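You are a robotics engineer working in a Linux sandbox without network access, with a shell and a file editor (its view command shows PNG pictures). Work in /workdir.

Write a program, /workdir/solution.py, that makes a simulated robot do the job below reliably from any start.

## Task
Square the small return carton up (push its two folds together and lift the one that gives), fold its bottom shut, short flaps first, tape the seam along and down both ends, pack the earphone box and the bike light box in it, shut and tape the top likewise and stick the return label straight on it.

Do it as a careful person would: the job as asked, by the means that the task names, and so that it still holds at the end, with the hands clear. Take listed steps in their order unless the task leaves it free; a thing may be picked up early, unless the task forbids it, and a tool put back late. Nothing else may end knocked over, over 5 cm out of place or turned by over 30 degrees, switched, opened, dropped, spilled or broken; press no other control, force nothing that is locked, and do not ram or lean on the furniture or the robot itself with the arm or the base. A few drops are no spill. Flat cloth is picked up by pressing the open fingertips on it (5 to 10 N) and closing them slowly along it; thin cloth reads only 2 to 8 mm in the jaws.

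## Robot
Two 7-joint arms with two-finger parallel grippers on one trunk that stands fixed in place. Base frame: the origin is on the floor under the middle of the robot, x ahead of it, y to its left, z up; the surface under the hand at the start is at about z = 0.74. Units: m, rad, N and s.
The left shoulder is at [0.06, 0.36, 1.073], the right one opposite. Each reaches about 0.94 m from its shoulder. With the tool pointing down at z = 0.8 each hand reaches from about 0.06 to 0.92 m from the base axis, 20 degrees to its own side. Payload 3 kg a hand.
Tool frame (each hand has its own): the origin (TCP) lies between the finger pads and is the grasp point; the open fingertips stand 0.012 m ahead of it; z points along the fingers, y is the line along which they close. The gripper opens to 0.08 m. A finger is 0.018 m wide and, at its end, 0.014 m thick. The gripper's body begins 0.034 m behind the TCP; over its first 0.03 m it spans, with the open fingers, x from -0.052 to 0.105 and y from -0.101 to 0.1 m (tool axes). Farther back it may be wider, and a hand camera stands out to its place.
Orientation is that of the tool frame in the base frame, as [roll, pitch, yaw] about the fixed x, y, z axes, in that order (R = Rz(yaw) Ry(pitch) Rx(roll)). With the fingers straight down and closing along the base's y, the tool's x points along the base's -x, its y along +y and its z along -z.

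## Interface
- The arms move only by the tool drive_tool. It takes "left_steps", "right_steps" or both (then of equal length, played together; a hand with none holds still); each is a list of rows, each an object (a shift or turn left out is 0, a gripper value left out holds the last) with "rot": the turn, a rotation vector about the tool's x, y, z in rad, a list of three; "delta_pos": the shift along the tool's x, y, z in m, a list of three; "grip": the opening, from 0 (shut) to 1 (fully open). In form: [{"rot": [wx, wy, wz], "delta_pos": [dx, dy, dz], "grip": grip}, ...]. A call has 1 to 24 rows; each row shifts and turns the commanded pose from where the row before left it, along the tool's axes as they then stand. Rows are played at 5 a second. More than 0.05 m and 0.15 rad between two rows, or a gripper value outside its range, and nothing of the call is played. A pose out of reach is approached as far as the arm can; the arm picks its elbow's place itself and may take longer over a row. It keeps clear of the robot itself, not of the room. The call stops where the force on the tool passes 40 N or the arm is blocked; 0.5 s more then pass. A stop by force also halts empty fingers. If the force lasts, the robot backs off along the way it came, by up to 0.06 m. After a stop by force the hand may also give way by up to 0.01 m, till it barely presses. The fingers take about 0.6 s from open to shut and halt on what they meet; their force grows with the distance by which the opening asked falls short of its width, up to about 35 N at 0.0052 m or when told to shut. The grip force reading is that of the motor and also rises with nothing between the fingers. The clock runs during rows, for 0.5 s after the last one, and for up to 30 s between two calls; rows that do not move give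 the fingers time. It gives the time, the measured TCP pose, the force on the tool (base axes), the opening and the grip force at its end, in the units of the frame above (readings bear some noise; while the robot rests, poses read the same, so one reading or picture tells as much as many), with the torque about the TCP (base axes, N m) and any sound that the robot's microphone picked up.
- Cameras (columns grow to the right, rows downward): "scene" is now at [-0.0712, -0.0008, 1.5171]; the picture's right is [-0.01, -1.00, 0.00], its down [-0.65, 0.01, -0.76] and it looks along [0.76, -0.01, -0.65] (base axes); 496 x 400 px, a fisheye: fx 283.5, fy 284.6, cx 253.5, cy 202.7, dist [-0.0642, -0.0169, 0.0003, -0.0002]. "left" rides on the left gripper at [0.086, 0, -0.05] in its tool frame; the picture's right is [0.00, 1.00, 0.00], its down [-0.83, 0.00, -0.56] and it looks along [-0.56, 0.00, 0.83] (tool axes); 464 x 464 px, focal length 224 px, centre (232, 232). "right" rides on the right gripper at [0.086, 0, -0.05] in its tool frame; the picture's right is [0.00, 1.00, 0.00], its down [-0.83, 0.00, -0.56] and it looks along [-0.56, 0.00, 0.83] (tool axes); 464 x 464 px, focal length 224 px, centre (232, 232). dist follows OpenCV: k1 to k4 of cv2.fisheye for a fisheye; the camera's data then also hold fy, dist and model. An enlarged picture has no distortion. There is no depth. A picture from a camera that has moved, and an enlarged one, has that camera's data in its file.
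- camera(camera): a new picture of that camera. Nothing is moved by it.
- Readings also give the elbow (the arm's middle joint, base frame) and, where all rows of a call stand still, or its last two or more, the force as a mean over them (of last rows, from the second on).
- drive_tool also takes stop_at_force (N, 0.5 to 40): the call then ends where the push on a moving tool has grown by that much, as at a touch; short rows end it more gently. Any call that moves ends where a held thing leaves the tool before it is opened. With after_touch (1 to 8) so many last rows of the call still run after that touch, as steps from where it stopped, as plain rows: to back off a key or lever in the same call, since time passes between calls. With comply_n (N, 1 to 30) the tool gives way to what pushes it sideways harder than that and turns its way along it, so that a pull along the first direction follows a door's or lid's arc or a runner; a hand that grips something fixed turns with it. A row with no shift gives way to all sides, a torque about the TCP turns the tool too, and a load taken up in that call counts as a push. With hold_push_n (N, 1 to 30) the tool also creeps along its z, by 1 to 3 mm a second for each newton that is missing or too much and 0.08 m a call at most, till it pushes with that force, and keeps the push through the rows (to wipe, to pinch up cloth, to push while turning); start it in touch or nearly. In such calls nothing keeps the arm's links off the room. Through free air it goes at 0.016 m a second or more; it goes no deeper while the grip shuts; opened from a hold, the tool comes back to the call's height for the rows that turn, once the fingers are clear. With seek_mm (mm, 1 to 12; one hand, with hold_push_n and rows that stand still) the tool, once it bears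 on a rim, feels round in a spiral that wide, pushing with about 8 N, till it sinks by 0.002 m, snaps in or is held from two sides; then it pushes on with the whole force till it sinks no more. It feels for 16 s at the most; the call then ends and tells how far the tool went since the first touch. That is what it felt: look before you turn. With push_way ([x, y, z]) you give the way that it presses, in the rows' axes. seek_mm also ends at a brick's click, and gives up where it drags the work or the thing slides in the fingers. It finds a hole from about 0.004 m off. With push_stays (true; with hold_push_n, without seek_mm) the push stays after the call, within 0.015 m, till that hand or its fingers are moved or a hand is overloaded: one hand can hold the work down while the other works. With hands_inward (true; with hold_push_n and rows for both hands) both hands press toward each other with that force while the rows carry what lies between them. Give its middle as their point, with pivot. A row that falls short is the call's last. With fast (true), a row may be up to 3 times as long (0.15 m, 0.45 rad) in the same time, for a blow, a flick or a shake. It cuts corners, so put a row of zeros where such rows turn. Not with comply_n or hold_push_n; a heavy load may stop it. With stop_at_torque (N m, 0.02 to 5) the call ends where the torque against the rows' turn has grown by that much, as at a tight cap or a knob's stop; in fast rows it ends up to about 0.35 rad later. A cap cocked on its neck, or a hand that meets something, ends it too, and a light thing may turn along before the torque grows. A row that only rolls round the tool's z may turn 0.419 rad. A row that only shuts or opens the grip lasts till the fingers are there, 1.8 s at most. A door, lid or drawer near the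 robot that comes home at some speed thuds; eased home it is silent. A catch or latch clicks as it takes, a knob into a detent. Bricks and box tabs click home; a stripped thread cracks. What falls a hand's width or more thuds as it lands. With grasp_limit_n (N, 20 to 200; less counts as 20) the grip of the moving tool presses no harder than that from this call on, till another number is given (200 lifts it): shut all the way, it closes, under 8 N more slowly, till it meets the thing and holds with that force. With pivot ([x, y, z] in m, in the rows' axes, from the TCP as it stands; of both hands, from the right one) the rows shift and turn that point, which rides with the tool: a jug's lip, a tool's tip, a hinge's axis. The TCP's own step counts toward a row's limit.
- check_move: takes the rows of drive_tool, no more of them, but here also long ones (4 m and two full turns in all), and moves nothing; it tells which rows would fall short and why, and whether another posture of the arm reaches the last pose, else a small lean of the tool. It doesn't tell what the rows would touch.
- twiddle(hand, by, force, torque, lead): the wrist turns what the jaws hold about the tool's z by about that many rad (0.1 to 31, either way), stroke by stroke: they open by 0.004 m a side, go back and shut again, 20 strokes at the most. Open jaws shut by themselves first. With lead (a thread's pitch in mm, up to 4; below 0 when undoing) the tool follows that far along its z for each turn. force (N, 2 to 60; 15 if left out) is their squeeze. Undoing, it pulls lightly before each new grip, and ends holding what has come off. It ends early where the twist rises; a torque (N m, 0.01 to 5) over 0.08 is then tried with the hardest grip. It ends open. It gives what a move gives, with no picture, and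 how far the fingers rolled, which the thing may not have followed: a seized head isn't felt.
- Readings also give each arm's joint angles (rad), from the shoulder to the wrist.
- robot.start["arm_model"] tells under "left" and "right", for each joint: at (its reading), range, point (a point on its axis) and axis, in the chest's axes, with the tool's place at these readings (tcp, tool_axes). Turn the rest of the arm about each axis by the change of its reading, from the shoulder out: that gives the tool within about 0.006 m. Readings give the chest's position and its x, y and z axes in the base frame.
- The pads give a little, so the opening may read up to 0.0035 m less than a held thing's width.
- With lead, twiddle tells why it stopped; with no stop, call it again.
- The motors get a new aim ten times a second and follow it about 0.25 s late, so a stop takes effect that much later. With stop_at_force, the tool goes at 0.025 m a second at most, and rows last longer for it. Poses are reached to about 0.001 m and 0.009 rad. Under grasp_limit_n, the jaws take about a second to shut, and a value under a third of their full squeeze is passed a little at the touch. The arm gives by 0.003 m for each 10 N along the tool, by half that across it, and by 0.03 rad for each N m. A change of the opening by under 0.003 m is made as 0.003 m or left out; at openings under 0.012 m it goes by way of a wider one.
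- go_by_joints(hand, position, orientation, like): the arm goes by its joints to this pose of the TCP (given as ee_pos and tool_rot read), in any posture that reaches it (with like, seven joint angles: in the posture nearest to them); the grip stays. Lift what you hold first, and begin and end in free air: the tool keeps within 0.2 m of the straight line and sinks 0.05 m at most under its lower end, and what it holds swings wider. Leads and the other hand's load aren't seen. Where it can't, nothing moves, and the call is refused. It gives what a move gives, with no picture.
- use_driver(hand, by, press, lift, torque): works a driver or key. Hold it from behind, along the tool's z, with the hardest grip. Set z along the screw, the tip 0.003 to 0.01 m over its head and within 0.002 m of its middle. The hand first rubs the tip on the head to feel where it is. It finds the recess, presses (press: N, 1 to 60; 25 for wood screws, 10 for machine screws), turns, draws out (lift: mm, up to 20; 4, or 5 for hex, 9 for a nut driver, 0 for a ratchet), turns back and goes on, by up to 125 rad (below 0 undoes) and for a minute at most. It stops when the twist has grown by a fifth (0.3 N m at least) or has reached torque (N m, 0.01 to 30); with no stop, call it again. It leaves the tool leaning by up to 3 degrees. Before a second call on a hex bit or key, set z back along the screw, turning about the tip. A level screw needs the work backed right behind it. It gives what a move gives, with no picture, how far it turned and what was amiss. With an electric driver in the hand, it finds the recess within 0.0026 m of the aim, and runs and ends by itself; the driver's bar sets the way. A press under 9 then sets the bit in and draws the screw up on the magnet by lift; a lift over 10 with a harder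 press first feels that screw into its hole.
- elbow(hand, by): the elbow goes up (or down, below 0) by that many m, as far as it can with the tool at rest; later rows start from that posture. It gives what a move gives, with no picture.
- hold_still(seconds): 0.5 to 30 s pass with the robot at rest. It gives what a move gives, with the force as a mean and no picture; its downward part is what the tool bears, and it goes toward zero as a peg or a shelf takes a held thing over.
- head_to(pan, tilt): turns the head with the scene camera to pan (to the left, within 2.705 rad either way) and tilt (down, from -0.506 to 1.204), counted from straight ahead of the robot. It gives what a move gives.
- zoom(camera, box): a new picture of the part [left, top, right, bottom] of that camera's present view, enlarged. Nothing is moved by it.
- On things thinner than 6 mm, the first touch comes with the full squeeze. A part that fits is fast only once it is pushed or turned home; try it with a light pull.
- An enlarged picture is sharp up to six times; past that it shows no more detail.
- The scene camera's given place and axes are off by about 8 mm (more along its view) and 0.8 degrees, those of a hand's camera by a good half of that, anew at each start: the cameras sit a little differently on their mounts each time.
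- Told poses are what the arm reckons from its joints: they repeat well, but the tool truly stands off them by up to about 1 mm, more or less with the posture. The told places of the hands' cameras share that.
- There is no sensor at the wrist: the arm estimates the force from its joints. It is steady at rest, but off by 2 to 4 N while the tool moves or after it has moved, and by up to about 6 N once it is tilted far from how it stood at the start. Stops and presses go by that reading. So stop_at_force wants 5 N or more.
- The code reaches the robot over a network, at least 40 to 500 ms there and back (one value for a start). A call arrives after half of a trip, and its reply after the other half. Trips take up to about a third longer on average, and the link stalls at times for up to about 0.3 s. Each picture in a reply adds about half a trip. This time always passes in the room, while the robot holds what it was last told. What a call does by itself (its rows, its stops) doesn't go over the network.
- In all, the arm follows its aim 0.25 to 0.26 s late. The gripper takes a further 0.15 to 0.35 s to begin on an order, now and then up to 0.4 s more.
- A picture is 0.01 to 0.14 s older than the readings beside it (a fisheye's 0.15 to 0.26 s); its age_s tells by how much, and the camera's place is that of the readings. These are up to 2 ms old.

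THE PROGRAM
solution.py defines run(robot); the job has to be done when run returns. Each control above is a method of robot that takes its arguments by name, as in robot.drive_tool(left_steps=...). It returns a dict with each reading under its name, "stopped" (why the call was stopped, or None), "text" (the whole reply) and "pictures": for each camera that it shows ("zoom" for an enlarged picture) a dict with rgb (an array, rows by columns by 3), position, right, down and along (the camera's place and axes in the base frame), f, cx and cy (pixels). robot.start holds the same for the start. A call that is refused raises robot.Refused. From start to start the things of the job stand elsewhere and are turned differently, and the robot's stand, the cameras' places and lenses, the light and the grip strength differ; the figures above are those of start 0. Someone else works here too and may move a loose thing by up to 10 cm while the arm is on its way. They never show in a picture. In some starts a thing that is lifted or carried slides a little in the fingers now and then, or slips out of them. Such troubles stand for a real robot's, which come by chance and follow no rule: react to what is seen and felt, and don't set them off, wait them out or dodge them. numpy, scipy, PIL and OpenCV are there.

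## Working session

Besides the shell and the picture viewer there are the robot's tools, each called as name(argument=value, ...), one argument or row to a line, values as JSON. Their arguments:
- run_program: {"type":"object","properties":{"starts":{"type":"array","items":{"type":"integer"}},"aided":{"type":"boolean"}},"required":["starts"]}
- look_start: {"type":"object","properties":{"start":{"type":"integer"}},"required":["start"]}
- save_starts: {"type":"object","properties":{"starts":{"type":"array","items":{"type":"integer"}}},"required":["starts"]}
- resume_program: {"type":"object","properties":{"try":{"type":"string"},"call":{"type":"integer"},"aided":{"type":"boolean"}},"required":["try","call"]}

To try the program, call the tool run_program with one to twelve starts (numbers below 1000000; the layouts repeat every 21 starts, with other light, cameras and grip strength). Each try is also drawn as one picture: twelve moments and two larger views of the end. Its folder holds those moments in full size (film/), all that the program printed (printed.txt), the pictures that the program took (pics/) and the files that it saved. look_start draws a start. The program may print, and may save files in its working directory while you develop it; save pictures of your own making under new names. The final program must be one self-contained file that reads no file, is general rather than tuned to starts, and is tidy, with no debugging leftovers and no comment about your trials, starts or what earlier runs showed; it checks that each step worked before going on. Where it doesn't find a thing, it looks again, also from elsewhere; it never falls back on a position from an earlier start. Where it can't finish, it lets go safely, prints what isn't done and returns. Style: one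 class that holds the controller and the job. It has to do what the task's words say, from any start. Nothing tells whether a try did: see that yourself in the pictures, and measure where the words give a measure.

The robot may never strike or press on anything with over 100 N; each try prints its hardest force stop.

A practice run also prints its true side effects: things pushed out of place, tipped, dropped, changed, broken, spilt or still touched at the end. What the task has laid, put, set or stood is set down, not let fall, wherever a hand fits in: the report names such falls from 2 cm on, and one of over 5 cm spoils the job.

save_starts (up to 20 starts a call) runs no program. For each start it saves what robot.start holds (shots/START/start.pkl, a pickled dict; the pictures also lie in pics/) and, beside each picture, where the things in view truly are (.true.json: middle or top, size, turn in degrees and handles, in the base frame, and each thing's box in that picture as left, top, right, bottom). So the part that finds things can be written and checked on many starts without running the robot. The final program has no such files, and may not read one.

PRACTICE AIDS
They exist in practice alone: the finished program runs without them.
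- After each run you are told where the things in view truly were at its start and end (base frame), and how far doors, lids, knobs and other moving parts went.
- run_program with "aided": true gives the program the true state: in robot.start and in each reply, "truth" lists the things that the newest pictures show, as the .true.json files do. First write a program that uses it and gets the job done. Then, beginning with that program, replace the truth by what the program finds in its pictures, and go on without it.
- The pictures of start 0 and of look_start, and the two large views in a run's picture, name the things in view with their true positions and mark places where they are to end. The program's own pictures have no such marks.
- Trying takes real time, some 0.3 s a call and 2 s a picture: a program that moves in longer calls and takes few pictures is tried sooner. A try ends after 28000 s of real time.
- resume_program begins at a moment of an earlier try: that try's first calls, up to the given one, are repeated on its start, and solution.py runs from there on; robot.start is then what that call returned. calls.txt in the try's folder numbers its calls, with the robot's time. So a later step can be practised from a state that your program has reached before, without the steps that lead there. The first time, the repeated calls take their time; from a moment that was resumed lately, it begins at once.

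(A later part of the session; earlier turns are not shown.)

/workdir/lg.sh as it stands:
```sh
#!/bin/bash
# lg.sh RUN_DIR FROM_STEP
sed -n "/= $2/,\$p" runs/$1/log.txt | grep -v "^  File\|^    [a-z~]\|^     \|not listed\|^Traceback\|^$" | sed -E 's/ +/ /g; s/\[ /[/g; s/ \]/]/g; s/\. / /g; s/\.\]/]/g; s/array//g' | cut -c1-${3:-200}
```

```bash
cd /workdir && ./lg.sh 060_start0 survey 170 | head -190
```

```text
===== survey call 0 clock 0.0
['bike light box', 'carton', 'earphone box', 'inside', 'return label']
elbow -0.383 [([0.11, -0.36, 0.02, 2.22, 0.01, 1.28, 0.13]), ([0.31, -0.37, -0.15, 2.22, -0.06, 1.28, 0.18])]
===== prepare call 15 clock 11.0
[41 #31] staged earphone box: l e[-0.1 0.4 0.7] F[1 0 0] w80.0 r e[0 0.4 -0.1] F[1 -0 0] w80.0 | in[0.643, -0.01, 0.818][([0.63, 0.445, 0.757], -180.0, 0), ([0.826, 0.199
[69 #47] staged bike light box: l e[-0.8 0.3 -0.1] F[-1 -0 0] w80.0 r e[0 0.2 0] F[0 -0 1] w80.0 | in[0.643, -0.01, 0.818][([0.63, 0.445, 0.757], -180.0, 0), ([0.759, 0.4
flat [0.7015 -0.0715 0] 14.452428251092979
flat [0.7015 -0.0715 0] 14.452428251092979
[89 #66] pressing: l e[-0.6 -0 5] F[-3 2 9] w0.0 r e[0.6 -0 7.6] F[-6 -1 15] w0.0
elbow -0.383 [([0.34, 0.6 , -0.02, 1.91, 0.02, 0.64, -1.26]), ([0.54, 0.66, -0.13, 1.8 , 0.12, 0.69, -1.22])]
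===== square call 69 clock 96.9
flat [0.6589 0.033 0] -0.5729386976834859
flat [0.6589 0.033 0] -0.5729386976834859
[125 #85] squeezed: l e[0.1 8.8 0.8] F[0 18 1] w54.6 r e[1.8 -8.3 -0.1] F[1 -16 2] w54.6
[128 #86] opened to 18: l e[-0.7 5.8 0.3] F[0 10 -1] w54.6 r e[1.2 -5.9 -0.1] F[-1 -11 2] w54.6
[131 #87] opened to 51: l e[-0.6 0.7 1] F[0 4 -2] w54.6 r e[0.3 -1.3 0] F[0 -4 1] w54.6
[135 #88] opened to 84: l e[-0.2 0.4 0.9] F[-0 2 -1] w54.6 r e[0.2 -0.3 -0.4] F[0 -2 2] w54.6
[137 #89] pinned: l e[-0.4 0.5 1.1] F[-0 2 -0] w54.6 r e[0.7 0.5 3.8] F[-3 -2 7] w54.6
[144 #91] alone: l e[-0.3 0.5 1.1] F[1 1 -0] w54.6 r e[0.6 -0.3 3.8] F[0 -2 6] w54.6
[148 #92] overbent: l e[0.1 0.5 1] F[1 0 -0] w54.6 r e[0.5 -0 3.1] F[-1 -2 6] w54.6 | lw=135 in[0.617, 0.106, 0.818]
[175 #97] squared: l e[-0 0.6 0.2] F[2 -0 -0] w54.6 r e[0.3 0.6 -0.7] F[1 0 -1] w54.6 | lw=92.6 in[0.616, 0.1, 0.818]
elbow -0.397 [([-0.45, -0.42, 0.5 , 2.22, 0.21, 1.3 , -0.04]), ([0.68, 0.4 , -0.19, 1.67, 0.08, 1.08, -1.11])]
===== stand call 99 clock 176.9
tube [0.658, 0.107, 0.895] [-1.0, 0.0, 0.0] 87.4 [0.6589 0.108 0]
[204 #116] pinched: l e[0.1 0.2 0] F[1 1 -0] w79.6 r e[0.2 -0.2 -0.2] F[-1 3 3] w3.1 | lw=92.6
[215 #119] carried: l e[0.2 0.2 0] F[1 1 0] w79.6 r e[0.1 0.9 -0.2] F[0 -0 -0] w3.1 | lw=87.1 in[0.647, -0.002, 0.923]
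elbow -0.4099 [([0.03, -0.3 , 0.14, 2.36, 0.29, 0.88, -0.87]), ([0.31, -0.37, -0.16, 2.22, -0.06, 1.28, 0.18])]
===== short1 call 126 clock 228.1
carton [0.6447 -0.0002 0] -18.1 moved [4.6 1.2]
carton [0.6441 -0.0003 0] -18.1 moved [-0.6 -0.3]
[250 #140] trued: l e[0.8 0.1 0.7] F[0 -0 -1] w3.1 r e[-0.1 0.1 0.5] F[1 1 0] w3.1 | lw=88.6 | d[-0.1 -4.7] 2.4 in[0.644, -0.005, 0.906]
[255 #143] beside: l e[-0.1 -0.1 0.8] F[-0 1 0] w12.1 r e[-0.4 -0.4 0.9] F[-0 -0 2] w12.5
[259 #144] short flaps pushed: l e[-1 -0 0] F[-7 1 3] w78.8 r e[1.6 -1.4 1.3] F[7 -0 3] w79.2 | lb=43.4 lw=87.1 rb=43.2 | d[0.3 -5.1] 1.8 in[0.646, -0.006, 0.906]
[262 #146] short flaps level: l e[4 0.4 6.5] F[6 1 13] w80.0 r e[-2.8 1.1 7.8] F[-4 -1 13] w80.0 | lb=79.6 lw=87.2 rb=78.9 | d[0.5 -4.2] 1.8 in[0.647, -0.005, 0.906]
[265 #148] short flaps in: l e[2.9 0.3 4.1] F[3 2 9] w80.0 r e[-1.2 0.7 5.3] F[-2 -0 9] w80.0 | lb=117.5 lw=87.4 rb=114.9 | d[0.7 -4.2] 1.8 in[0.646, -0.006, 0.906]
[273 #150] short flaps held: l e[2.6 0.2 3.1] F[3 2 8] w80.0 r e[-1.1 0.5 4.5] F[-1 0 9] w80.0 | lb=119.5 lw=87.4 rb=117.5 | d[0.7 -4.2] 1.8 in[0.646, -0.006, 0.906]
[277 #153] short flaps free: l e[0.9 0 0] F[1 -1 -2] w79.6 r e[-0.2 -0.3 -0.2] F[0 0 0] w80.0 | lb=71.1 lw=87.5 rb=69.8 | d[0.6 -4.5] 1.8 in[0.646, -0.006, 0.906]
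elbow -0.3871 [([0.03, -0.37, 0.09, 2.23, 0.03, 1.27, 0.11]), ([0.33, -0.37, -0.17, 2.23, -0.06, 1.28, 0.19])]
===== long1 call 156 clock 281.7
carton [0.6432 -0.0047 0] -16.3 moved [0.6 -4.5]
carton [0.6431 -0.0047 0] -16.3 moved [-0.2 0]
[307 #171] holding: l e[1.3 0.7 0.4] F[1 0 3] w79.6 r e[-0.1 0.1 -0.3] F[-2 3 2] w3.1 | lb=89 lw=87.5 rb=89.2 | d[-0.4 0.1] 0.0 in[0.646, -0.006, 0.906]
[311 #173] rolled: l e[1.3 0.5 0.1] F[1 0 3] w79.6 r e[0.1 -0.7 0.6] F[-1 2 4] w3.1
[323 #178] swept: l e[2.4 -0.4 4.3] F[1 2 9] w79.6 r e[0.1 -0.2 -0.1] F[-1 1 2] w3.1
[330 #181] straddled: l e[2.9 -1.7 9.5] F[-1 0 17] w78.4 r e[-0.3 0.1 0.7] F[-1 3 3] w12.5 | bb=84.5 fb=85.4 lb=89.6 lw=87.4 rb=89.6 | d[-1.2 -1.7] -1.3 in[0.645, -0.007,
elbow -0.386 [([0.38, 0.52, 0.21, 1.61, -0.12, 1.02, 0.35]), ([0.2 , -0.22, -0.07, 2.38, -0.02, 1 , 0.14])]
===== tape1 call 187 clock 341.3
carton [0.6412 -0.0045 0] -17.5 moved [-1.8 -0.3]
carton [0.641 -0.0044 0] -17.5 moved [-0.3 -0]
[375 #208] gun: l e[3.2 -1.2 6.7] F[-1 -0 14] w78.4 r e[-0.6 -0 0.5] F[-0 0 2] w21.8 T[0.19 0.29 -0.13] | bb=90 fb=90 lb=89.7 lw=87.5 rb=89.7 | d[0 -1] 0.0 in[0.644, -0.0
[385 #213] raised: l e[3.2 -1.2 6.7] F[-1 -0 15] w78.4 r e[-0.7 -0.1 0.4] F[1 -1 -3] w21.8 T[0.15 0.09 0.45] | bb=90 fb=90 lb=89.7 lw=87.5 rb=89.7 | d[-0.1 -0.8] 0.0 in[0
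[389 #216] over: l e[3.2 -1.2 6.7] F[-1 -1 15] w78.4 r e[-0.6 0.7 0.4] F[2 2 -1] w21.8 T[0.19 -0.52 0.38] | bb=90 fb=90 lb=89.7 lw=87.5 rb=89.7 | d[-0.1 -0.8] 0.0 in[0.64
[396 #219] press 0.0080 4.7: l e[3.2 -1.2 6.7] F[-1 -0 15] w78.4 r e[1.9 -0.6 -0.2] F[6 2 -1] w21.8 T[0.24 -0.25 -0.4]
[397 #220] press 0.0092 4.6: l e[3.2 -1.2 6.7] F[-2 -0 15] w78.4 r e[2 -0.7 -0.1] F[7 2 -1] w22.2 T[0.19 -0.32 -0.37]
[399 #221] press 0.0105 5.1: l e[3.2 -1.2 6.7] F[-2 -0 15] w78.4 r e[1.9 -0.8 -0.1] F[7 2 -1] w22.2 T[0.18 -0.31 -0.46]
[401 #222] roll [0.124 -0.033 6] 0.0105 4.8 heard: rip: l e[3.2 -1.2 6.7] F[-2 -0 15] w78.4 r e[1.7 -0.9 0.2] F[6 -0 -1] w22.2 T[0.19 -0.39 -0.42]
[404 #223] roll [0.124 -0.009 6] 0.0112 5.5 heard: rip: l e[3.2 -1.2 6.7] F[-2 -0 15] w78.4 r e[1.9 -1.2 0.1] F[6 0 -2] w22.2 T[0.11 -0.37 -0.55]
[410 #226] press 0.0010 6.6: l e[3.1 -1.1 6.7] F[-1 -0 14] w78.4 r e[-0.7 0.3 2.2] F[2 1 6] w21.8 T[0.17 -0.41 0.46]
[412 #227] press 0.0016 8.1: l e[3.1 -1.1 6.6] F[-1 -0 14] w78.4 r e[-0.8 0.2 2.7] F[3 1 7] w21.8 T[0.18 -0.4 0.46]
[414 #228] roll [0.08 0.014 -4] 0.0016 7.1 heard: rip: l e[3.2 -1.2 6.5] F[-1 -0 14] w78.8 r e[-0.3 0 2.4] F[4 3 6] w21.8 T[0.36 -0.2 0.6]
[416 #229] roll [0.055 0.014 -8] 0.0018 8.4 heard: rip: l e[3.2 -1.2 6.5] F[-1 -0 14] w78.8 r e[-0.2 0.4 2.2] F[2 3 7] w21.8 T[0.07 -0.31 0.71]
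[416 #229] far part: l e[3.2 -1.2 6.5] F[-1 -0 14] w78.8 r e[-0.2 0.4 2.2] F[2 3 7] w21.8 T[0.07 -0.31 0.71]
[424 #232] steadied: l e[2.3 -0.3 6.1] F[-3 2 18] w80.0 r e[-0.6 0.6 2.1] F[1 0 8] w21.8 T[0.07 -0.44 0.73]
[425 #233] press 0.0017 9.0: l e[2.3 -0.3 6.1] F[-3 2 18] w80.0 r e[-0.6 0.6 1.9] F[1 0 8] w21.8 T[0.09 -0.44 0.72]
[429 #234] roll [0.023 0.014 -3.707] 0.0017 9.3 heard: rip: l e[2.3 -0.3 6.1] F[-3 1 18] w80.0 r e[-0.6 0.4 2.4] F[3 1 8] w21.8 T[0.22 -0.52 0.53]
[432 #235] roll [-0.009 0.014 0.587] 0.0014 8.0 heard: rip, rip: l e[2.3 -0.3 6.1] F[-3 1 18] w80.0 r e[-0.6 0.9 2.1] F[4 1 7] w21.8 T[0.35 -0.14 0.56]
[436 #236] roll [-0.042 0.014 4.88] 0.0014 8.0 heard: rip, rip: l e[2.3 -0.3 6.1] F[-3 1 18] w80.0 r e[-0.2 0.1 2] F[3 1 7] w21.8 T[0.05 -0.2 0.35]
[439 #237] roll [-0.074 0.014 6] 0.0014 9.7 heard: rip: l e[2.4 -0.4 6.1] F[-3 1 18] w80.0 r e[-0.7 0.5 2] F[3 1 9] w21.8 T[0.23 -0.44 0.37]
[442 #238] roll [-0.106 0.014 6] 0.0009 9.1 heard: rip: l e[2.4 -0.4 6.1] F[-3 1 18] w80.0 r e[-0.6 0.6 1.4] F[3 2 8] w21.8 T[0.28 -0.33 0.29]
[442 #238] top: l e[2.4 -0.4 6.1] F[-3 1 18] w80.0 r e[-0.6 0.6 1.4] F[3 2 8] w21.8 T[0.28 -0.33 0.29]
[463 #242] round: l e[2.6 -0.4 6.1] F[-3 1 18] w80.0 r e[-1.1 0.3 -1.6] F[1 2 -0] w21.8 T[0.36 0.24 0.72]
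[464 #243] press 0.0007 4.4: l e[2.8 -0.6 6.1] F[-0 1 18] w80.0 r e[-2.5 0.2 -1.4] F[-4 1 -1] w21.8 T[0.45 0.02 0.68]
[466 #244] press 0.0015 4.4: l e[2.8 -0.6 6.1] F[-0 0 18] w80.0 r e[-3.2 0.1 -1.4] F[-4 1 -1] w21.8 T[0.45 0.02 0.71]
[468 #245] press 0.0023 5.8: l e[3 -0.3 6.1] F[1 0 18] w80.0 r e[-3.5 -0.1 -1.3] F[-5 1 -1] w21.8 T[0.46 -0.04 0.67]
[470 #246] roll [-0.124 -0.033 104] 0.0023 3.2 heard: rip: l e[3 -0.3 6.1] F[1 0 18] w80.0 r e[-3.3 0.1 -1.5] F[-2 0 1] w21.8 T[0.63 0.39 0.64]
[473 #247] roll [-0.124 -0.056 104] 0.0031 6.2 heard: rip: l e[3.1 -0.4 6.1] F[1 0 18] w80.0 r e[-4.1 0.2 -1.3] F[-5 2 1] w21.8 T[0.44 0.41 0.43]
[480 #249] away heard: snap: l e[3.1 -0.2 6] F[2 0 18] w80.0 r e[-1.6 0.5 -1.6] F[1 2 -1] w21.8 T[0.31 -0.3 0.47] | bb=90.1 fb=90.3 lb=90 lw=87.5 rb=90 | d[2.4 -0.9] 0.7
[498 #256] gun back: l e[1 -0.6 -2.6] F[-0 -1 -1] w79.6 r e[-0.6 0.5 0.2] F[-0 1 1] w21.8 T[0.37 0.34 -0.07] | bb=90.1 fb=90.3 lb=90 lw=87.5 rb=90 | d[1.8 -1.1] 1.3 in[0.
elbow -0.4331 [([-0.01, -0.37, 0.13, 2.23, 0.05, 1.27, 0.1]), ([0.19, -0.36, -0.04, 2.23, -0.02, 1.28, 0.15])]
===== turn call 261 clock 506.7
carton [0.6428 -0.0057 0] -16.3 moved [2.1 -0.7]
carton [0.6425 -0.0055 0] -16.3 moved [-0.3 0.1]
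[527 #274] clamped: l e[2.4 6.5 -1.6] F[-0 11 2] w79.6 r e[0.7 -4.1 -0.7] F[0 -9 4] w80.0 | bb=90.1 fb=90.3 lb=90 lw=87.5 rb=90 | d[0.4 1.3] 0.0 in[0.647, -0.005, 0.906]
[530 #276] lifted: l e[3.1 6 -1.6] F[-2 9 -0] w79.6 r e[0.8 -4.4 -2] F[2 -7 2] w80.0
[534 #277] half turned: l e[2.9 6.1 -2.5] F[-1 12 -1] w80.0 r e[1.2 -4.4 -1.6] F[3 -9 4] w80.0
[539 #278] turned: l e[2.6 5.8 -2.3] F[-3 10 1] w80.0 r e[2.7 -4.5 -1.5] F[4 -9 1] w80.0 | bb=90.1 fb=90.3 lb=89.9 lw=87.5 rb=89.9 | d[-0.8 5] -2.4 in[0.64, 0.0, 0.88]
[544 #281] set down: l e[2.5 5.6 -1] F[-4 10 6] w80.0 r e[2 -4.8 -1.1] F[3 -9 6] w80.0 | bb=90.1 fb=90.2 lb=89.9 lw=87.5 rb=89.9 | d[-0.7 5] -2.4
elbow -0.383 [([-0.07, -0.37, 0.18, 2.22, 0.06, 1.28, 0.08]), ([0.3 , -0.37, -0.15, 2.22, -0.05, 1.28, 0.18])]
===== spread call 287 clock 556.8
carton [0.6421 -0.0007 0] -18.6 moved [2.2 -0]
carton [0.6428 -0.001 0] -18.6 moved [0.7 -0.1]
[576 #301] spread: l e[0.8 -1.5 2.5] F[0 -3 5] w49.5 r e[-0 0.9 2.2] F[1 5 6] w49.9 | bb=90.1 bt=-51.9 fb=90.2 ft=-51.3 lb=89.9 lw=87.5 rb=89.9 | d[-0.3 -0.6] 0.0
elbow -0.383 [([-0.08, -0.37, 0.19, 2.22, 0.07, 1.28, 0.07]), ([0.29, -0.37, -0.13, 2.22, -0.05, 1.28, 0.18])]
===== pack call 308 clock 593.1
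carton [0.6417 -0.0014 0] -18.6 moved [-0.8 -0.7]
carton [0.6422 -0.0015 0] -18.6 moved [0.5 0]
[626 #331] entering: l e[0.2 0.4 -1] F[1 -1 -1] w52.3 r e[-0.1 -0.3 -0.1] F[1 1 1] w80.0 | bb=90.1 bt=-28.7 fb=90.2 ft=-28.3 lb=89.9 lw=87.5 rb=89.9 | d[0 -0] 0.0 in[0.63
[631 #334] inside: l e[1 -0 4.2] F[-3 2 9] w52.3 r e[-0.3 -0.3 0] F[2 1 1] w80.0 | bb=90 bt=-28.7 fb=90.2 ft=-28.3 lb=89.9 lw=87.5 rb=89.9 | d[0 -0] 0.0 in[0.639, 0.0, 0.
[638 #338] packed: l e[0.1 -0.6 0.3] F[1 -1 -2] w75.3 r e[0 -0.3 -0.1] F[1 1 1] w80.0 | bb=90 bt=-28.7 fb=90.2 ft=-28.3 lb=89.9 lw=87.5 rb=89.9 | d[0 -0] 0.0 in[0.639, 0.
carton [0.6422 -0.0015 0] -18.6 moved [0 -0]
carton [0.6422 -0.0015 0] -18.6 moved [0 -0]
[683 #363] entering: l e[0.8 -0.3 0] F[0 -2 -2] w44.9 r e[0.5 -0.3 0] F[0 1 1] w80.0 | bb=90 bt=-28.7 fb=90.2 ft=-28.3 lb=89.9 lw=87.5 rb=89.9 | d[0 -0] 0.0 in[0.639, 0.0
[687 #366] inside: l e[0.8 0.3 0.1] F[-1 -1 -1] w44.9 r e[0.4 -0.2 0] F[-0 1 1] w80.0 | bb=90 bt=-28.7 fb=90.2 ft=-28.3 lb=89.9 lw=87.5 rb=89.9 | d[0 -0] 0.0 in[0.639, 0.
[693 #370] packed: l e[0.3 0.1 0.2] F[0 0 -2] w74.9 r e[0.6 -0.3 -0.1] F[-1 1 1] w80.0 | bb=90 bt=-28.7 fb=90.2 ft=-28.3 lb=89.9 lw=87.5 rb=89.9 | d[0 -0] 0.0 in[0.639, 0
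elbow -0.3811 [([-0.09, -0.37, 0.2 , 2.22, 0.07, 1.28, 0.07]), ([0.46, -0.29, 0.09, 2.43, 0.04, 0.72, -0.02])]
===== short2 call 374 clock 703.5
carton [0.6422 -0.0015 0] -18.6 moved [0 -0]
carton [0.6422 -0.0015 0] -18.6 moved [-0 0]
[725 #388] trued: l e[1 -0.4 -0.1] F[2 0 1] w2.7 r e[1.9 -1 -0.2] F[0 1 2] w3.1 | bb=90 bt=-28.6 fb=90.2 ft=-28.2 lb=89.9 lw=87.5 rb=89.9 | d[2.1 3.9] -1.8
[730 #391] beside: l e[0.3 0.7 -0] F[1 0 1] w11.7 r e[2 -1.3 0.3] F[0 2 2] w12.5
[734 #392] short flaps pushed: l e[-0.5 0 -0.7] F[-6 -1 2] w79.2 r e[3.6 -2.9 2.1] F[6 1 4] w79.2 | bb=90 bt=-28.6 fb=90.1 ft=-28.2 lb=89.8 lt=43.2 lw=87.5 rb=89.8 rt=39.
[737 #394] short flaps level: l e[3.4 -0.1 3] F[4 0 7] w80.0 r e[-0.2 -0.5 3.4] F[-5 -1 9] w80.0 | bb=90 bt=-28.6 fb=90.1 ft=-28.2 lb=89.8 lt=83.7 lw=87.5 rb=89.8 rt=85.3
[740 #396] short flaps in: l e[2.7 0.1 3.5] F[0 0 9] w80.0 r e[1.1 -0.5 5.3] F[-1 0 11] w80.0 | bb=90 bt=-28.6 fb=90.1 ft=-28.2 lb=89.8 lt=112.1 lw=87.5 rb=89.8 rt=116.3 
[748 #398] short flaps held: l e[2.3 0.2 2.6] F[0 0 8] w80.0 r e[1.1 -0.6 4.7] F[-0 1 10] w80.0 | bb=90 bt=-28.6 fb=90.1 ft=-28.2 lb=89.8 lt=114.4 lw=87.5 rb=89.8 rt=118.
[752 #401] short flaps free: l e[1 0.2 0.1] F[1 -1 -1] w80.0 r e[2.2 -1.5 -1.2] F[1 1 1] w80.0 | bb=90 bt=-28.6 fb=90.1 ft=-28.2 lb=89.8 lt=67.9 lw=87.5 rb=89.8 rt=70.5 |
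elbow -0.3798 [([0.21, -0.36, -0.07, 2.23, -0.02, 1.28, 0.16]), ([0.28, -0.37, -0.12, 2.23, -0.05, 1.27, 0.18])]
===== long2 call 404 clock 757.6
carton [0.6429 0.0018 0] -21.2 moved [-0.5 3.3]
carton [0.6439 0.0014 0] -21.2 moved [1.1 0]
[783 #419] holding: l e[2.1 -0 0.4] F[1 2 2] w80.0 r e[0.1 -0.3 0.3] F[-3 2 2] w3.5 | bb=90 bt=-27.7 ft=-28.2 lb=89.7 lt=87.9 lw=87.5 rb=89.7 rt=87.7 | d[-0.1 0.1] 0.0
[788 #421] rolled: l e[2 0 0.2] F[1 2 2] w80.0 r e[-0.1 -0.8 -0] F[-2 3 2] w3.1
[801 #426] swept: l e[2.8 -1.4 5] F[1 1 8] w80.0 r e[-0.1 -0.8 -0.3] F[-4 1 2] w3.1
[808 #429] straddled: l e[3.8 -2.4 9.5] F[0 -1 17] w78.8 r e[0.2 -0 0.4] F[-2 4 2] w12.5 | bb=90 bt=82.8 ft=82.7 lb=89.7 lt=89.5 lw=87.7 rb=89.7 rt=89.5 | d[-2.7 -4.6] -2
elbow -0.3799 [([0.57, 0.6 , -0.02, 1.67, 0.02, 0.87, 0.17]), ([0.2 , -0.23, -0.06, 2.38, -0.02, 0.99, 0.14])]
===== tape2 call 435 clock 819.1
carton [0.6397 -0.0019 0] -23.5 moved [-2.7 -4.6]
carton [0.6395 -0.0015 0] -23.5 moved [-0.3 0.3]
[854 #456] gun: l e[1.6 -0.1 6] F[-2 1 12] w79.2 r e[-1.3 -0.5 0.2] F[1 1 3] w21.8 T[0.09 0.22 -0.03] | bt=89.4 ft=89.3 lb=89.7 lt=89.7 lw=87.7 rb=89.7 rt=89.7 | d[0 0] 0
[863 #461] raised: l e[1.6 -0.1 6] F[-2 1 12] w79.2 r e[-1.1 -0 0.1] F[1 -1 -2] w21.8 T[0.33 -0.03 0.38] | bt=89.4 ft=89.3 lb=89.7 lt=89.7 lw=87.7 rb=89.7 rt=89.7 | d[0 0
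[868 #464] over: l e[1.6 -0.1 6] F[-2 1 12] w79.2 r e[-0.8 0.2 -0.1] F[1 2 -1] w21.8 T[0.09 -0.47 0.32] | bt=89.4 ft=89.4 lb=89.7 lt=89.7 lw=87.7 rb=89.7 rt=89.7 | d[0 0]
[874 #467] press 0.0080 5.0: l e[1.7 -0.1 6] F[-2 1 12] w79.2 r e[1.5 -0.7 -0.2] F[7 3 -1] w21.8 T[0.37 -0.29 -0.47]
[876 #468] roll [0.124 -0.033 6] 0.0080 4.9 heard: snap, rip: l e[1.7 -0.1 6] F[-2 1 12] w79.2 r e[1.1 -0.8 0] F[5 2 -2] w22.2 T[0.19 -0.32 -0.46]
[878 #469] roll [0.124 -0.009 6] 0.0086 5.6 heard: rip: l e[1.6 -0.1 6] F[-2 1 12] w79.2 r e[1.5 -0.6 -0.6] F[6 2 -2] w22.2 T[0.15 -0.38 -0.59]
[885 #472] press 0.0010 7.9: l e[1.7 -0.1 5.7] F[-1 1 11] w79.2 r e[-0.4 0.4 1.5] F[2 1 6] w21.8 T[0.08 -0.63 0.53]
[887 #473] roll [0.08 0.014 -4] 0.0010 9.4 heard: rip: l e[1.5 -0.4 5.1] F[-1 1 11] w79.6 r e[-0.5 -0.2 1.3] F[3 1 8] w21.8 T[-0.04 -0.35 0.62]
[889 #474] roll [0.055 0.014 -8] 0.0007 8.0 heard: rip: l e[1.5 -0.4 5.1] F[-1 1 11] w79.6 r e[-0.9 0.3 0.6] F[2 1 7] w21.8 T[0.2 -0.59 0.67]
[889 #474] far part: l e[1.5 -0.4 5.1] F[-1 1 11] w79.6 r e[-0.9 0.3 0.6] F[2 1 7] w21.8 T[0.2 -0.59 0.67]
[897 #477] steadied: l e[0.1 -0.6 4.6] F[-4 1 14] w80.0 r e[-1 0.2 0.7] F[1 0 7] w21.8 T[0.08 -0.57 0.83]
[898 #478] press 0.0007 7.7: l e[0.1 -0.6 4.6] F[-3 1 14] w80.0 r e[-1 0.2 0.7] F[1 0 6] w21.8 T[0.07 -0.6 0.85]
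[902 #479] roll [0.023 0.014 -3.707] 0.0007 8.0 heard: rip, rip: l e[0.1 -0.6 4.6] F[-3 1 14] w80.0 r e[-0.9 0.2 0.8] F[3 2 7] w21.8 T[0.27 -0.37 0.59]
[906 #480] roll [-0.009 0.014 0.587] 0.0007 7.1 heard: rip, rip: l e[0.1 -0.6 4.6] F[-3 1 14] w80.0 r e[-1 0.2 0.7] F[3 2 6] w21.8 T[0.22 -0.29 0.36]
[909 #481] roll [-0.042 0.014 4.88] 0.0009 7.3 heard: rip, rip: l e[0.1 -0.6 4.6] F[-3 1 14] w80.0 r e[-0.6 -0.5 1] F[2 1 6] w21.8 T[0.26 -0.48 0.47]
[912 #482] roll [-0.074 0.014 6] 0.0011 8.3 heard: rip: l e[0.1 -0.6 4.6] F[-3 1 14] w80.0 r e[-0.8 0.1 1] F[3 1 7] w21.8 T[0.2 -0.29 0.26]
[915 #483] roll [-0.106 0.014 6] 0.0010 9.7 heard: rip: l e[0.2 -0.6 4.6] F[-3 1 14] w80.0 r e[-0.8 -0.6 1] F[2 2 8] w21.8 T[0.33 -0.64 0.57]
[915 #483] top: l e[0.2 -0.6 4.6] F[-3 1 14] w80.0 r e[-0.8 -0.6 1] F[2 2 8] w21.8 T[0.33 -0.64 0.57]
[936 #487] round: l e[0.3 -0.5 4.6] F[-3 1 14] w80.0 r e[-1.4 -0.8 -1.8] F[0 2 -1] w21.8 T[0.34 0.05 0.52]
[938 #488] press 0.0006 4.1: l e[0.8 -0.3 4.7] F[-0 1 13] w80.0 r e[-3.7 -0.4 -1.3] F[-4 2 -1] w21.8 T[0.3 0.25 0.67]
[940 #489] press 0.0015 5.3: l e[1 -0.3 4.7] F[0 1 13] w80.0 r e[-4.5 -0.5 -1.4] F[-5 2 -1] w21.8 T[0.32 0.13 0.61]
[942 #490] press 0.0020 5.3: l e[1 -0.3 4.7] F[0 1 13] w80.0 r e[-5 -0.5 -1.4] F[-5 2 -1] w21.8 T[0.32 0.14 0.62]
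[943 #491] press 0.0025 6.2: l e[1.3 -0.2 4.7] F[2 1 13] w80.0 r e[-4.8 -0.2 -1.1] F[-6 1 -1] w21.8 T[0.41 0.09 0.65]
[946 #492] roll [-0.124 -0.033 104] 0.0025 6.6 heard: rip: l e[1.7 -0.3 4.9] F[2 1 13] w80.0 r e[-4.6 -0.4 -1.1] F[-6 3 1] w21.8 T[0.44 0.23 0.37]
[948 #493] roll [-0.124 -0.056 104] 0.0025 6.5 heard: rip, snap, rip: l e[1.7 -0.3 4.9] F[2 1 13] w80.0 r e[-4.6 -0.2 -1.2] F[-6 1 1] w21.8 T[0.62 0.11 0.6]
[955 #495] away heard: snap: l e[1.7 -0.3 4.8] F[2 1 12] w80.0 r e[-1.5 0.1 -1.1] F[2 1 -2] w21.8 T[0.04 -0.19 0.57] | bt=90.1 ft=90.3 lb=89.7 lt=90 lw=87.8 rb=89.7 rt=90
[974 #502] gun back: l e[-0.3 -0 -0.8] F[-0 0 -1] w80.0 r e[-0.7 0.6 0.2] F[1 1 1] w21.8 T[0.19 0.38 0.06] | bt=90.1 ft=90.3 lb=89.7 lt=90 lw=87.8 rb=89.7 rt=90 | d[1.9 0
elbow -0.452 [([-0.33, -0.4 , 0.4 , 2.22, 0.16, 1.29, 0]), ([0.3 , -0.37, -0.14, 2.23, -0.06, 1.28, 0.19])]
===== label call 508 clock 983.5
carton [0.6406 -0.002 0] -23.5 moved [1.2 0]
carton [0.641 -0.002 0] -23.5 moved [0.3 0.1]
[1008 #526] before label: l e[-0.1 0.2 0] F[0 -0 -1] w80.0 r e[0.2 -0.3 0.4] F[-1 1 0] w60.1 | ft=90.3 lt=90 | d[-2 0.9] 0.0 L[0.702, -0.516, 0.815] -107.0 0 [0.814, 0.81
[1014 #529] under label: l e[0 0.2 0.1] F[0 -0 -1] w80.0 r e[0.2 -0 -0.3] F[-3 2 1] w60.1 | ft=90.3 lt=90 | d[-2 0.9] 0.0 L[0.702, -0.516, 0.815] -107.0 0 [0.814, 0.816]
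[1017 #531] label half: l e[0 0.2 0.1] F[0 -0 -1] w80.0 r e[0.3 -0 0.5] F[-1 2 0] w60.1 | ft=90.3 lt=90 | d[-2 0.9] 0.0 L[0.703, -0.517, 0.823] -107.0 0 [0.815, 0.831]
[1020 #533] label raised: l e[0 0.2 0.1] F[0 -0 -1] w80.0 r e[-0.2 0.2 -0.1] F[-2 1 1] w60.1 | ft=90.3 lt=90 | d[-2 0.9] 0.0 L[0.708, -0.518, 0.829] -107.0 0 [0.815, 0.84
[1025 #535] label pinched: l e[0 0.2 0.1] F[0 -0 -1] w80.0 r e[0.5 0.4 0.5] F[1 1 4] w0.4 | ft=90.3 lt=90 | d[-2 0.9] 0.0 L[0.708, -0.518, 0.83] -107.0 0 [0.815, 0.844]
[1030 #538] label peeled: l e[0 0.2 0] F[-0 -0 -0] w80.0 r e[0 -0.2 -0.5] F[-2 1 1] w0.4 | ft=90.3 lt=90 | d[-2 0.9] 0.0 L[0.635, -0.496, 0.951] -107.0 65 [0.906, 0.996]
[1034 #541] label over: l e[-0.1 0.2 0.2] F[0 -1 -1] w80.0 r e[-0.5 0 -0.2] F[-1 1 -0] w0.4 | bt=90.1 ft=90.3 lb=89.7 lt=90 lw=87.8 rt=90 | d[-0 0] 0.0 L[0.679, 0.022, 0.
[1044 #547] label laid: l e[0.1 0 0.1] F[0 -1 -1] w80.0 r e[-0.6 -0.2 -0.2] F[-1 1 2] w0.4 | bb=90 bt=90.1 ft=90.3 lb=89.7 lt=89.9 lw=87.8 | d[-0.1 0.2] 0.0 L[0.66, 0.031
 !! 549 left hand out of reach, approached as far as the arm can: row 10 (row 10: the arm is stretched; short by 0.027 m and 0.087 rad)
n.py", line 973, in run
<run_path>.Trouble: the left hand cannot reach its aim
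[1050 #549] failed: l e[0 0 0] F[1 2 1] w80.0 r e[-0.6 -0.1 -0.3] F[-1 2 1] w0.4 | bb=90 bt=90.1 ft=90.2 lb=89.7 lt=89.9 lw=87.8 | d[-0 -0] 0.0
```

```bash
cd /workdir && cat tmp/v2.py | head -60; echo ----; for f in 15 16 17 19; do echo "--- v$f"; cat tmp/v$f.py; done; ls start0/pics runs/060_start0 | head -50
```

```text
import sys; sys.path.insert(0,'/workdir')
from tv import *
import pickle
M=pickle.load(open('/workdir/tmp/mounts.pkl','rb'))
rng=np.random.default_rng(0)
def true_flaps(r):
    c=Place(*r['carton'][:2],r['carton'][3]); out=[np.nan]*4
    for k,t in r['truth'].items():
        if k.endswith('flap') and abs(t['pivot'][2]-r['rim'])<.02:
            p=c.local(t['pivot']); i=(0 if p[1]>0 else 1) if abs(p[1])>.05 else (2 if p[0]<0 else 3); out[i]=t['now']
    return out
def nominal(r):
    s=r['tag'].split()[1]
    return {'short1':[0,0,0,0],'long1':[0,0,69,69],'spread':[0,0,0,0],'pack':[-28,-28,0,0],'short2':[-28,-28,0,0],'long2':[-28,-28,69,69],'turn':[90]*4,'label':[90]*4}.get(s,[52,52,80,80])
if __name__=='__main__':
  F=[];E=[]
  for r in [r for r in pick('carton') if r['tag'].endswith('130')][:int(sys.argv[1])]:
    P=[load(r,h,M[r['run'],h]) for h in HANDS]; sh=standing_shape(RIM_UPSIDE_DOWN if r['rim']>.9 else RIM_UPRIGHT)
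    tr=vec(*r['carton'][:2],r['carton'][3]); g=vec(*(tr+rng.normal(size=3)*vec(.006,.006,3)),0,*nominal(r))
    t=time.time(); V=[(p,likeness(p,'card'),sh) for p in P]
    v,q=fit(V,g,[.02,.02,8,2,15,15,15,15]); t=time.time()-t
    e=(v[:3]-tr)*vec(1e3,1e3,1); E.append(e)
    print(r['run'][4:],r['tag'][7:-4],e,'%.1f'%v[3],v[4:],np.array(true_flaps(r)),'%.2f %.1fs'%(q,t),'mad %.2f'%(1e3*np.median(abs(fit.last[0][fit.last[1]>.4]))))
    if r['tag'].split()[1] in ('long1','tape1','pack') and len(F)<6: F+=[draw(p,sh(*v),(100,50,370,280)) for p in P]
  sheet(F,2)
----
--- v15
import sys; sys.path.insert(0,'/workdir'); sys.path.insert(0,'/workdir/tmp')
from v2 import *
for r in pick('box bike'):
    p=load(r,'left',M[r['run'],'left']); sh=box_shape(BOXES['bike light box']); g,sc=spot(p,'bike light box',sh,TABLE+.04,180); t=r['truth']['bike light box']
    if np.linalg.norm(g[:2]-t['centre'][:2])>.012: print(r['run'],g*vec(1e3,1e3,1),t,r['since']); sheet([draw(p,sh(*g),None,1)],1)
for r in [r for r in pick('carton') if r['tag'].endswith('130') and r['tag'].split()[1] in ('short1','long1','short2','long2')]:
    P=[load(r,h,M[r['run'],h]) for h in HANDS]; sh=standing_shape(RIM_UPSIDE_DOWN if r['rim']>.9 else RIM_UPRIGHT); V=[(p,likeness(p,'card'),sh) for p in P]
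    s=''
    for st in ((0,0),(69,69),(0,69),(69,0)):
        v,q=fit(V,[*r['carton'][:2],r['carton'][3],0,r['long'],r['long'],*st],[.02,.02,8,3,15,15,5,5],(.02,.012,.008,.005,.004)); s+=' %.2f'%q
    print(r['run'][4:],r['tag'],s)
--- v16
import sys; sys.path.insert(0,'/workdir'); sys.path.insert(0,'/workdir/tmp')
from v2 import *
import see
D=[]
for r in [r for r in pick('carton') if r['tag'].endswith('130')][::2]:
    if r['run'].endswith('t9') and 'tape2' in r['tag']: continue
    fl=np.array(true_flaps(r)); fl=np.where(np.isfinite(fl),fl,nominal(r))
    P=[load(r,h,M[r['run'],h]) for h in HANDS]; D.append((r,P,[likeness(p,'card') for p in P],fl))
for lum,piece in (([.7,.6,.4],.012),([.7,.6,.4],.02),([.7,2,.4],.02),([.7,.6,.2],.02),([.4,.6,.4],.02)):
    see.LUM[:]=lum; E=[]; rng=np.random.default_rng(1)
    for r,P,Lk,fl in D:
        sh=standing_shape(RIM_UPSIDE_DOWN if r['rim']>.9 else RIM_UPRIGHT); tr=vec(*r['carton'][:2],r['carton'][3])
        v,q=fit([(p,l,sh) for p,l in zip(P,Lk)],[*(tr+rng.normal(size=3)*vec(.008,.008,4)),0,*fl],[.02,.02,8,3,10,10,3,3],piece=piece)
        E.append([*(v[:3]-tr)*vec(1e3,1e3,1),q*10,int(r['run'][9:])])
    E=np.array(E); print(lum,piece,'mean',E[:,:4].mean(0),'std',E[:,:3].std(0),'max',abs(E[:,:3]).max(0),'q6',E[E[:,4]==6,3].mean().round(1),'qmin',E[:,3].min().round(1))
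--- v17
import sys; sys.path.insert(0,'/workdir'); sys.path.insert(0,'/workdir/tmp')
from v2 import *
F=[]
for run in ('060_start6','060_start2'):
    r=pick('carton short1 130',[run])[0]; P=[load(r,h,M[run,h]) for h in HANDS]; sh=standing_shape(RIM_UPSIDE_DOWN)
    v,q=fit([(p,likeness(p,'card'),sh) for p in P],[*r['carton'][:2],r['carton'][3],0,0,0,0,0],[.02,.02,8,3,10,10,10,10]); print(v,q,[(p['f'],p['cx'],p['cy'],p['rgb'].shape,p['age_s']) for p in P],np.percentile(fit.last[1],[10,30,50,70])*10,np.percentile(fit.last[0],[10,30,50,70,90])*1e3)
    F+=[draw(p,sh(*v),(120,60,350,280),3) for p in P]
sheet(F,2)
for run in RUNS: r=looks(run)[0]; print(run,[(raw(r['files'][h])['f'],raw(r['files'][h])['cx'],raw(r['files'][h])['cy']) for h in HANDS])
--- v19
import sys; sys.path.insert(0,'/workdir'); sys.path.insert(0,'/workdir/tmp')
from v12 import *
np.set_printoptions(precision=2)
def gb(c): c=np.log(c+2); return c[...,1]-c[...,2]
for r in [r for r in pick('carton') if r['tag'].endswith('130') and r['tag'].split()[1] in ('turn','label','tape2','spread') and r['run'][-2:] in ('t4','t6','t0')]:
    c=Place(*r['carton'][:2],r['carton'][3],r['rim']); s=''
    for h in HANDS:
        p=load(r,h,M[r['run'],h]); im=cv2.blur(p['rgb'],(3,3)); tb=sample(im,project(p,grid(TABLE,.01)[12:50,20:122])); lv=np.nanpercentile(gb(tb),50)
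        top=c.point(block(np.linspace(-.1,.1,11),(-.012,.012),(CARD,))); near=c.point(block((-HALF_L-CARD,),(-.012,.012),np.linspace(-.01,-.06,6)))
        a=gb(sample(im,project(p,top)[None]))[0]-lv; b=gb(sample(im,project(p,near)[None]))[0]-lv
        s+=f' top {np.percentile(a,[0,50,100])} near {b.reshape(2,6).mean(0)}' if h=='left' else f' R {np.percentile(a,[0,100])} {b.reshape(2,6).mean(0)[3]:.2f}'
    print(r['run'][9:],r['tag'][7:-4],s)
F=[]
for r in pick('packed'):
    p=load(r,'left',M[r['run'],'left']); c=Place(*r['carton'][:2],r['carton'][3]); pts=c.point(block(np.arange(-.1,.1,.005),np.arange(-.07,.07,.005),(TABLE+.05,)))
    print(r['run'][9:],[round(float((likeness(p,n)(sample(p['rgb'],project(p,pts)[None]))>.5).sum()*.25),1) for n in BOXES],end='; '); F.append(p['rgb'].astype(np.uint8))
sheet(F[:4],4,size=300); print()
for n in range(20):
    P=start(n); p=P['left']; ys=np.arange(.3,.75,.005); pts=np.array([[(x,y,TABLE) for y in ys] for x in np.arange(.6,.8,.01)])
    t=np.nanmedian(gb(sample(p['rgb'],project(p,pts))),0); m=t>np.nanmax(t[:20])*.5
    xs=np.arange(.4,.7,.005); pts=np.array([[(x,y,TABLE) for x in xs] for y in np.arange(.3,.45,.01)]); u=np.nanmedian(gb(sample(p['rgb'],project(p,pts))),0)
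    print(n,'left edge %.3f'%ys[np.argmax(~m[10:])+10],'near %.3f'%xs[np.argmax(u>np.nanmedian(u[-15:])*.6)],end=' | ')
runs/060_start0:
after_long1.pkl
after_long2.pkl
after_pack.pkl
after_prepare.pkl
after_short1.pkl
after_short2.pkl
after_spread.pkl
after_square.pkl
after_stand.pkl
after_survey.pkl
after_tape1.pkl
after_tape2.pkl
after_turn.pkl
calls.txt
film
film.png
log.txt
looks.txt
pics
printed.txt
solution.py
text.txt
v01_label_laid.png
v02_label_laid.png

start0/pics:
000_left.json
000_left.png
000_right.json
000_right.png
000_scene.json
000_scene.png
```

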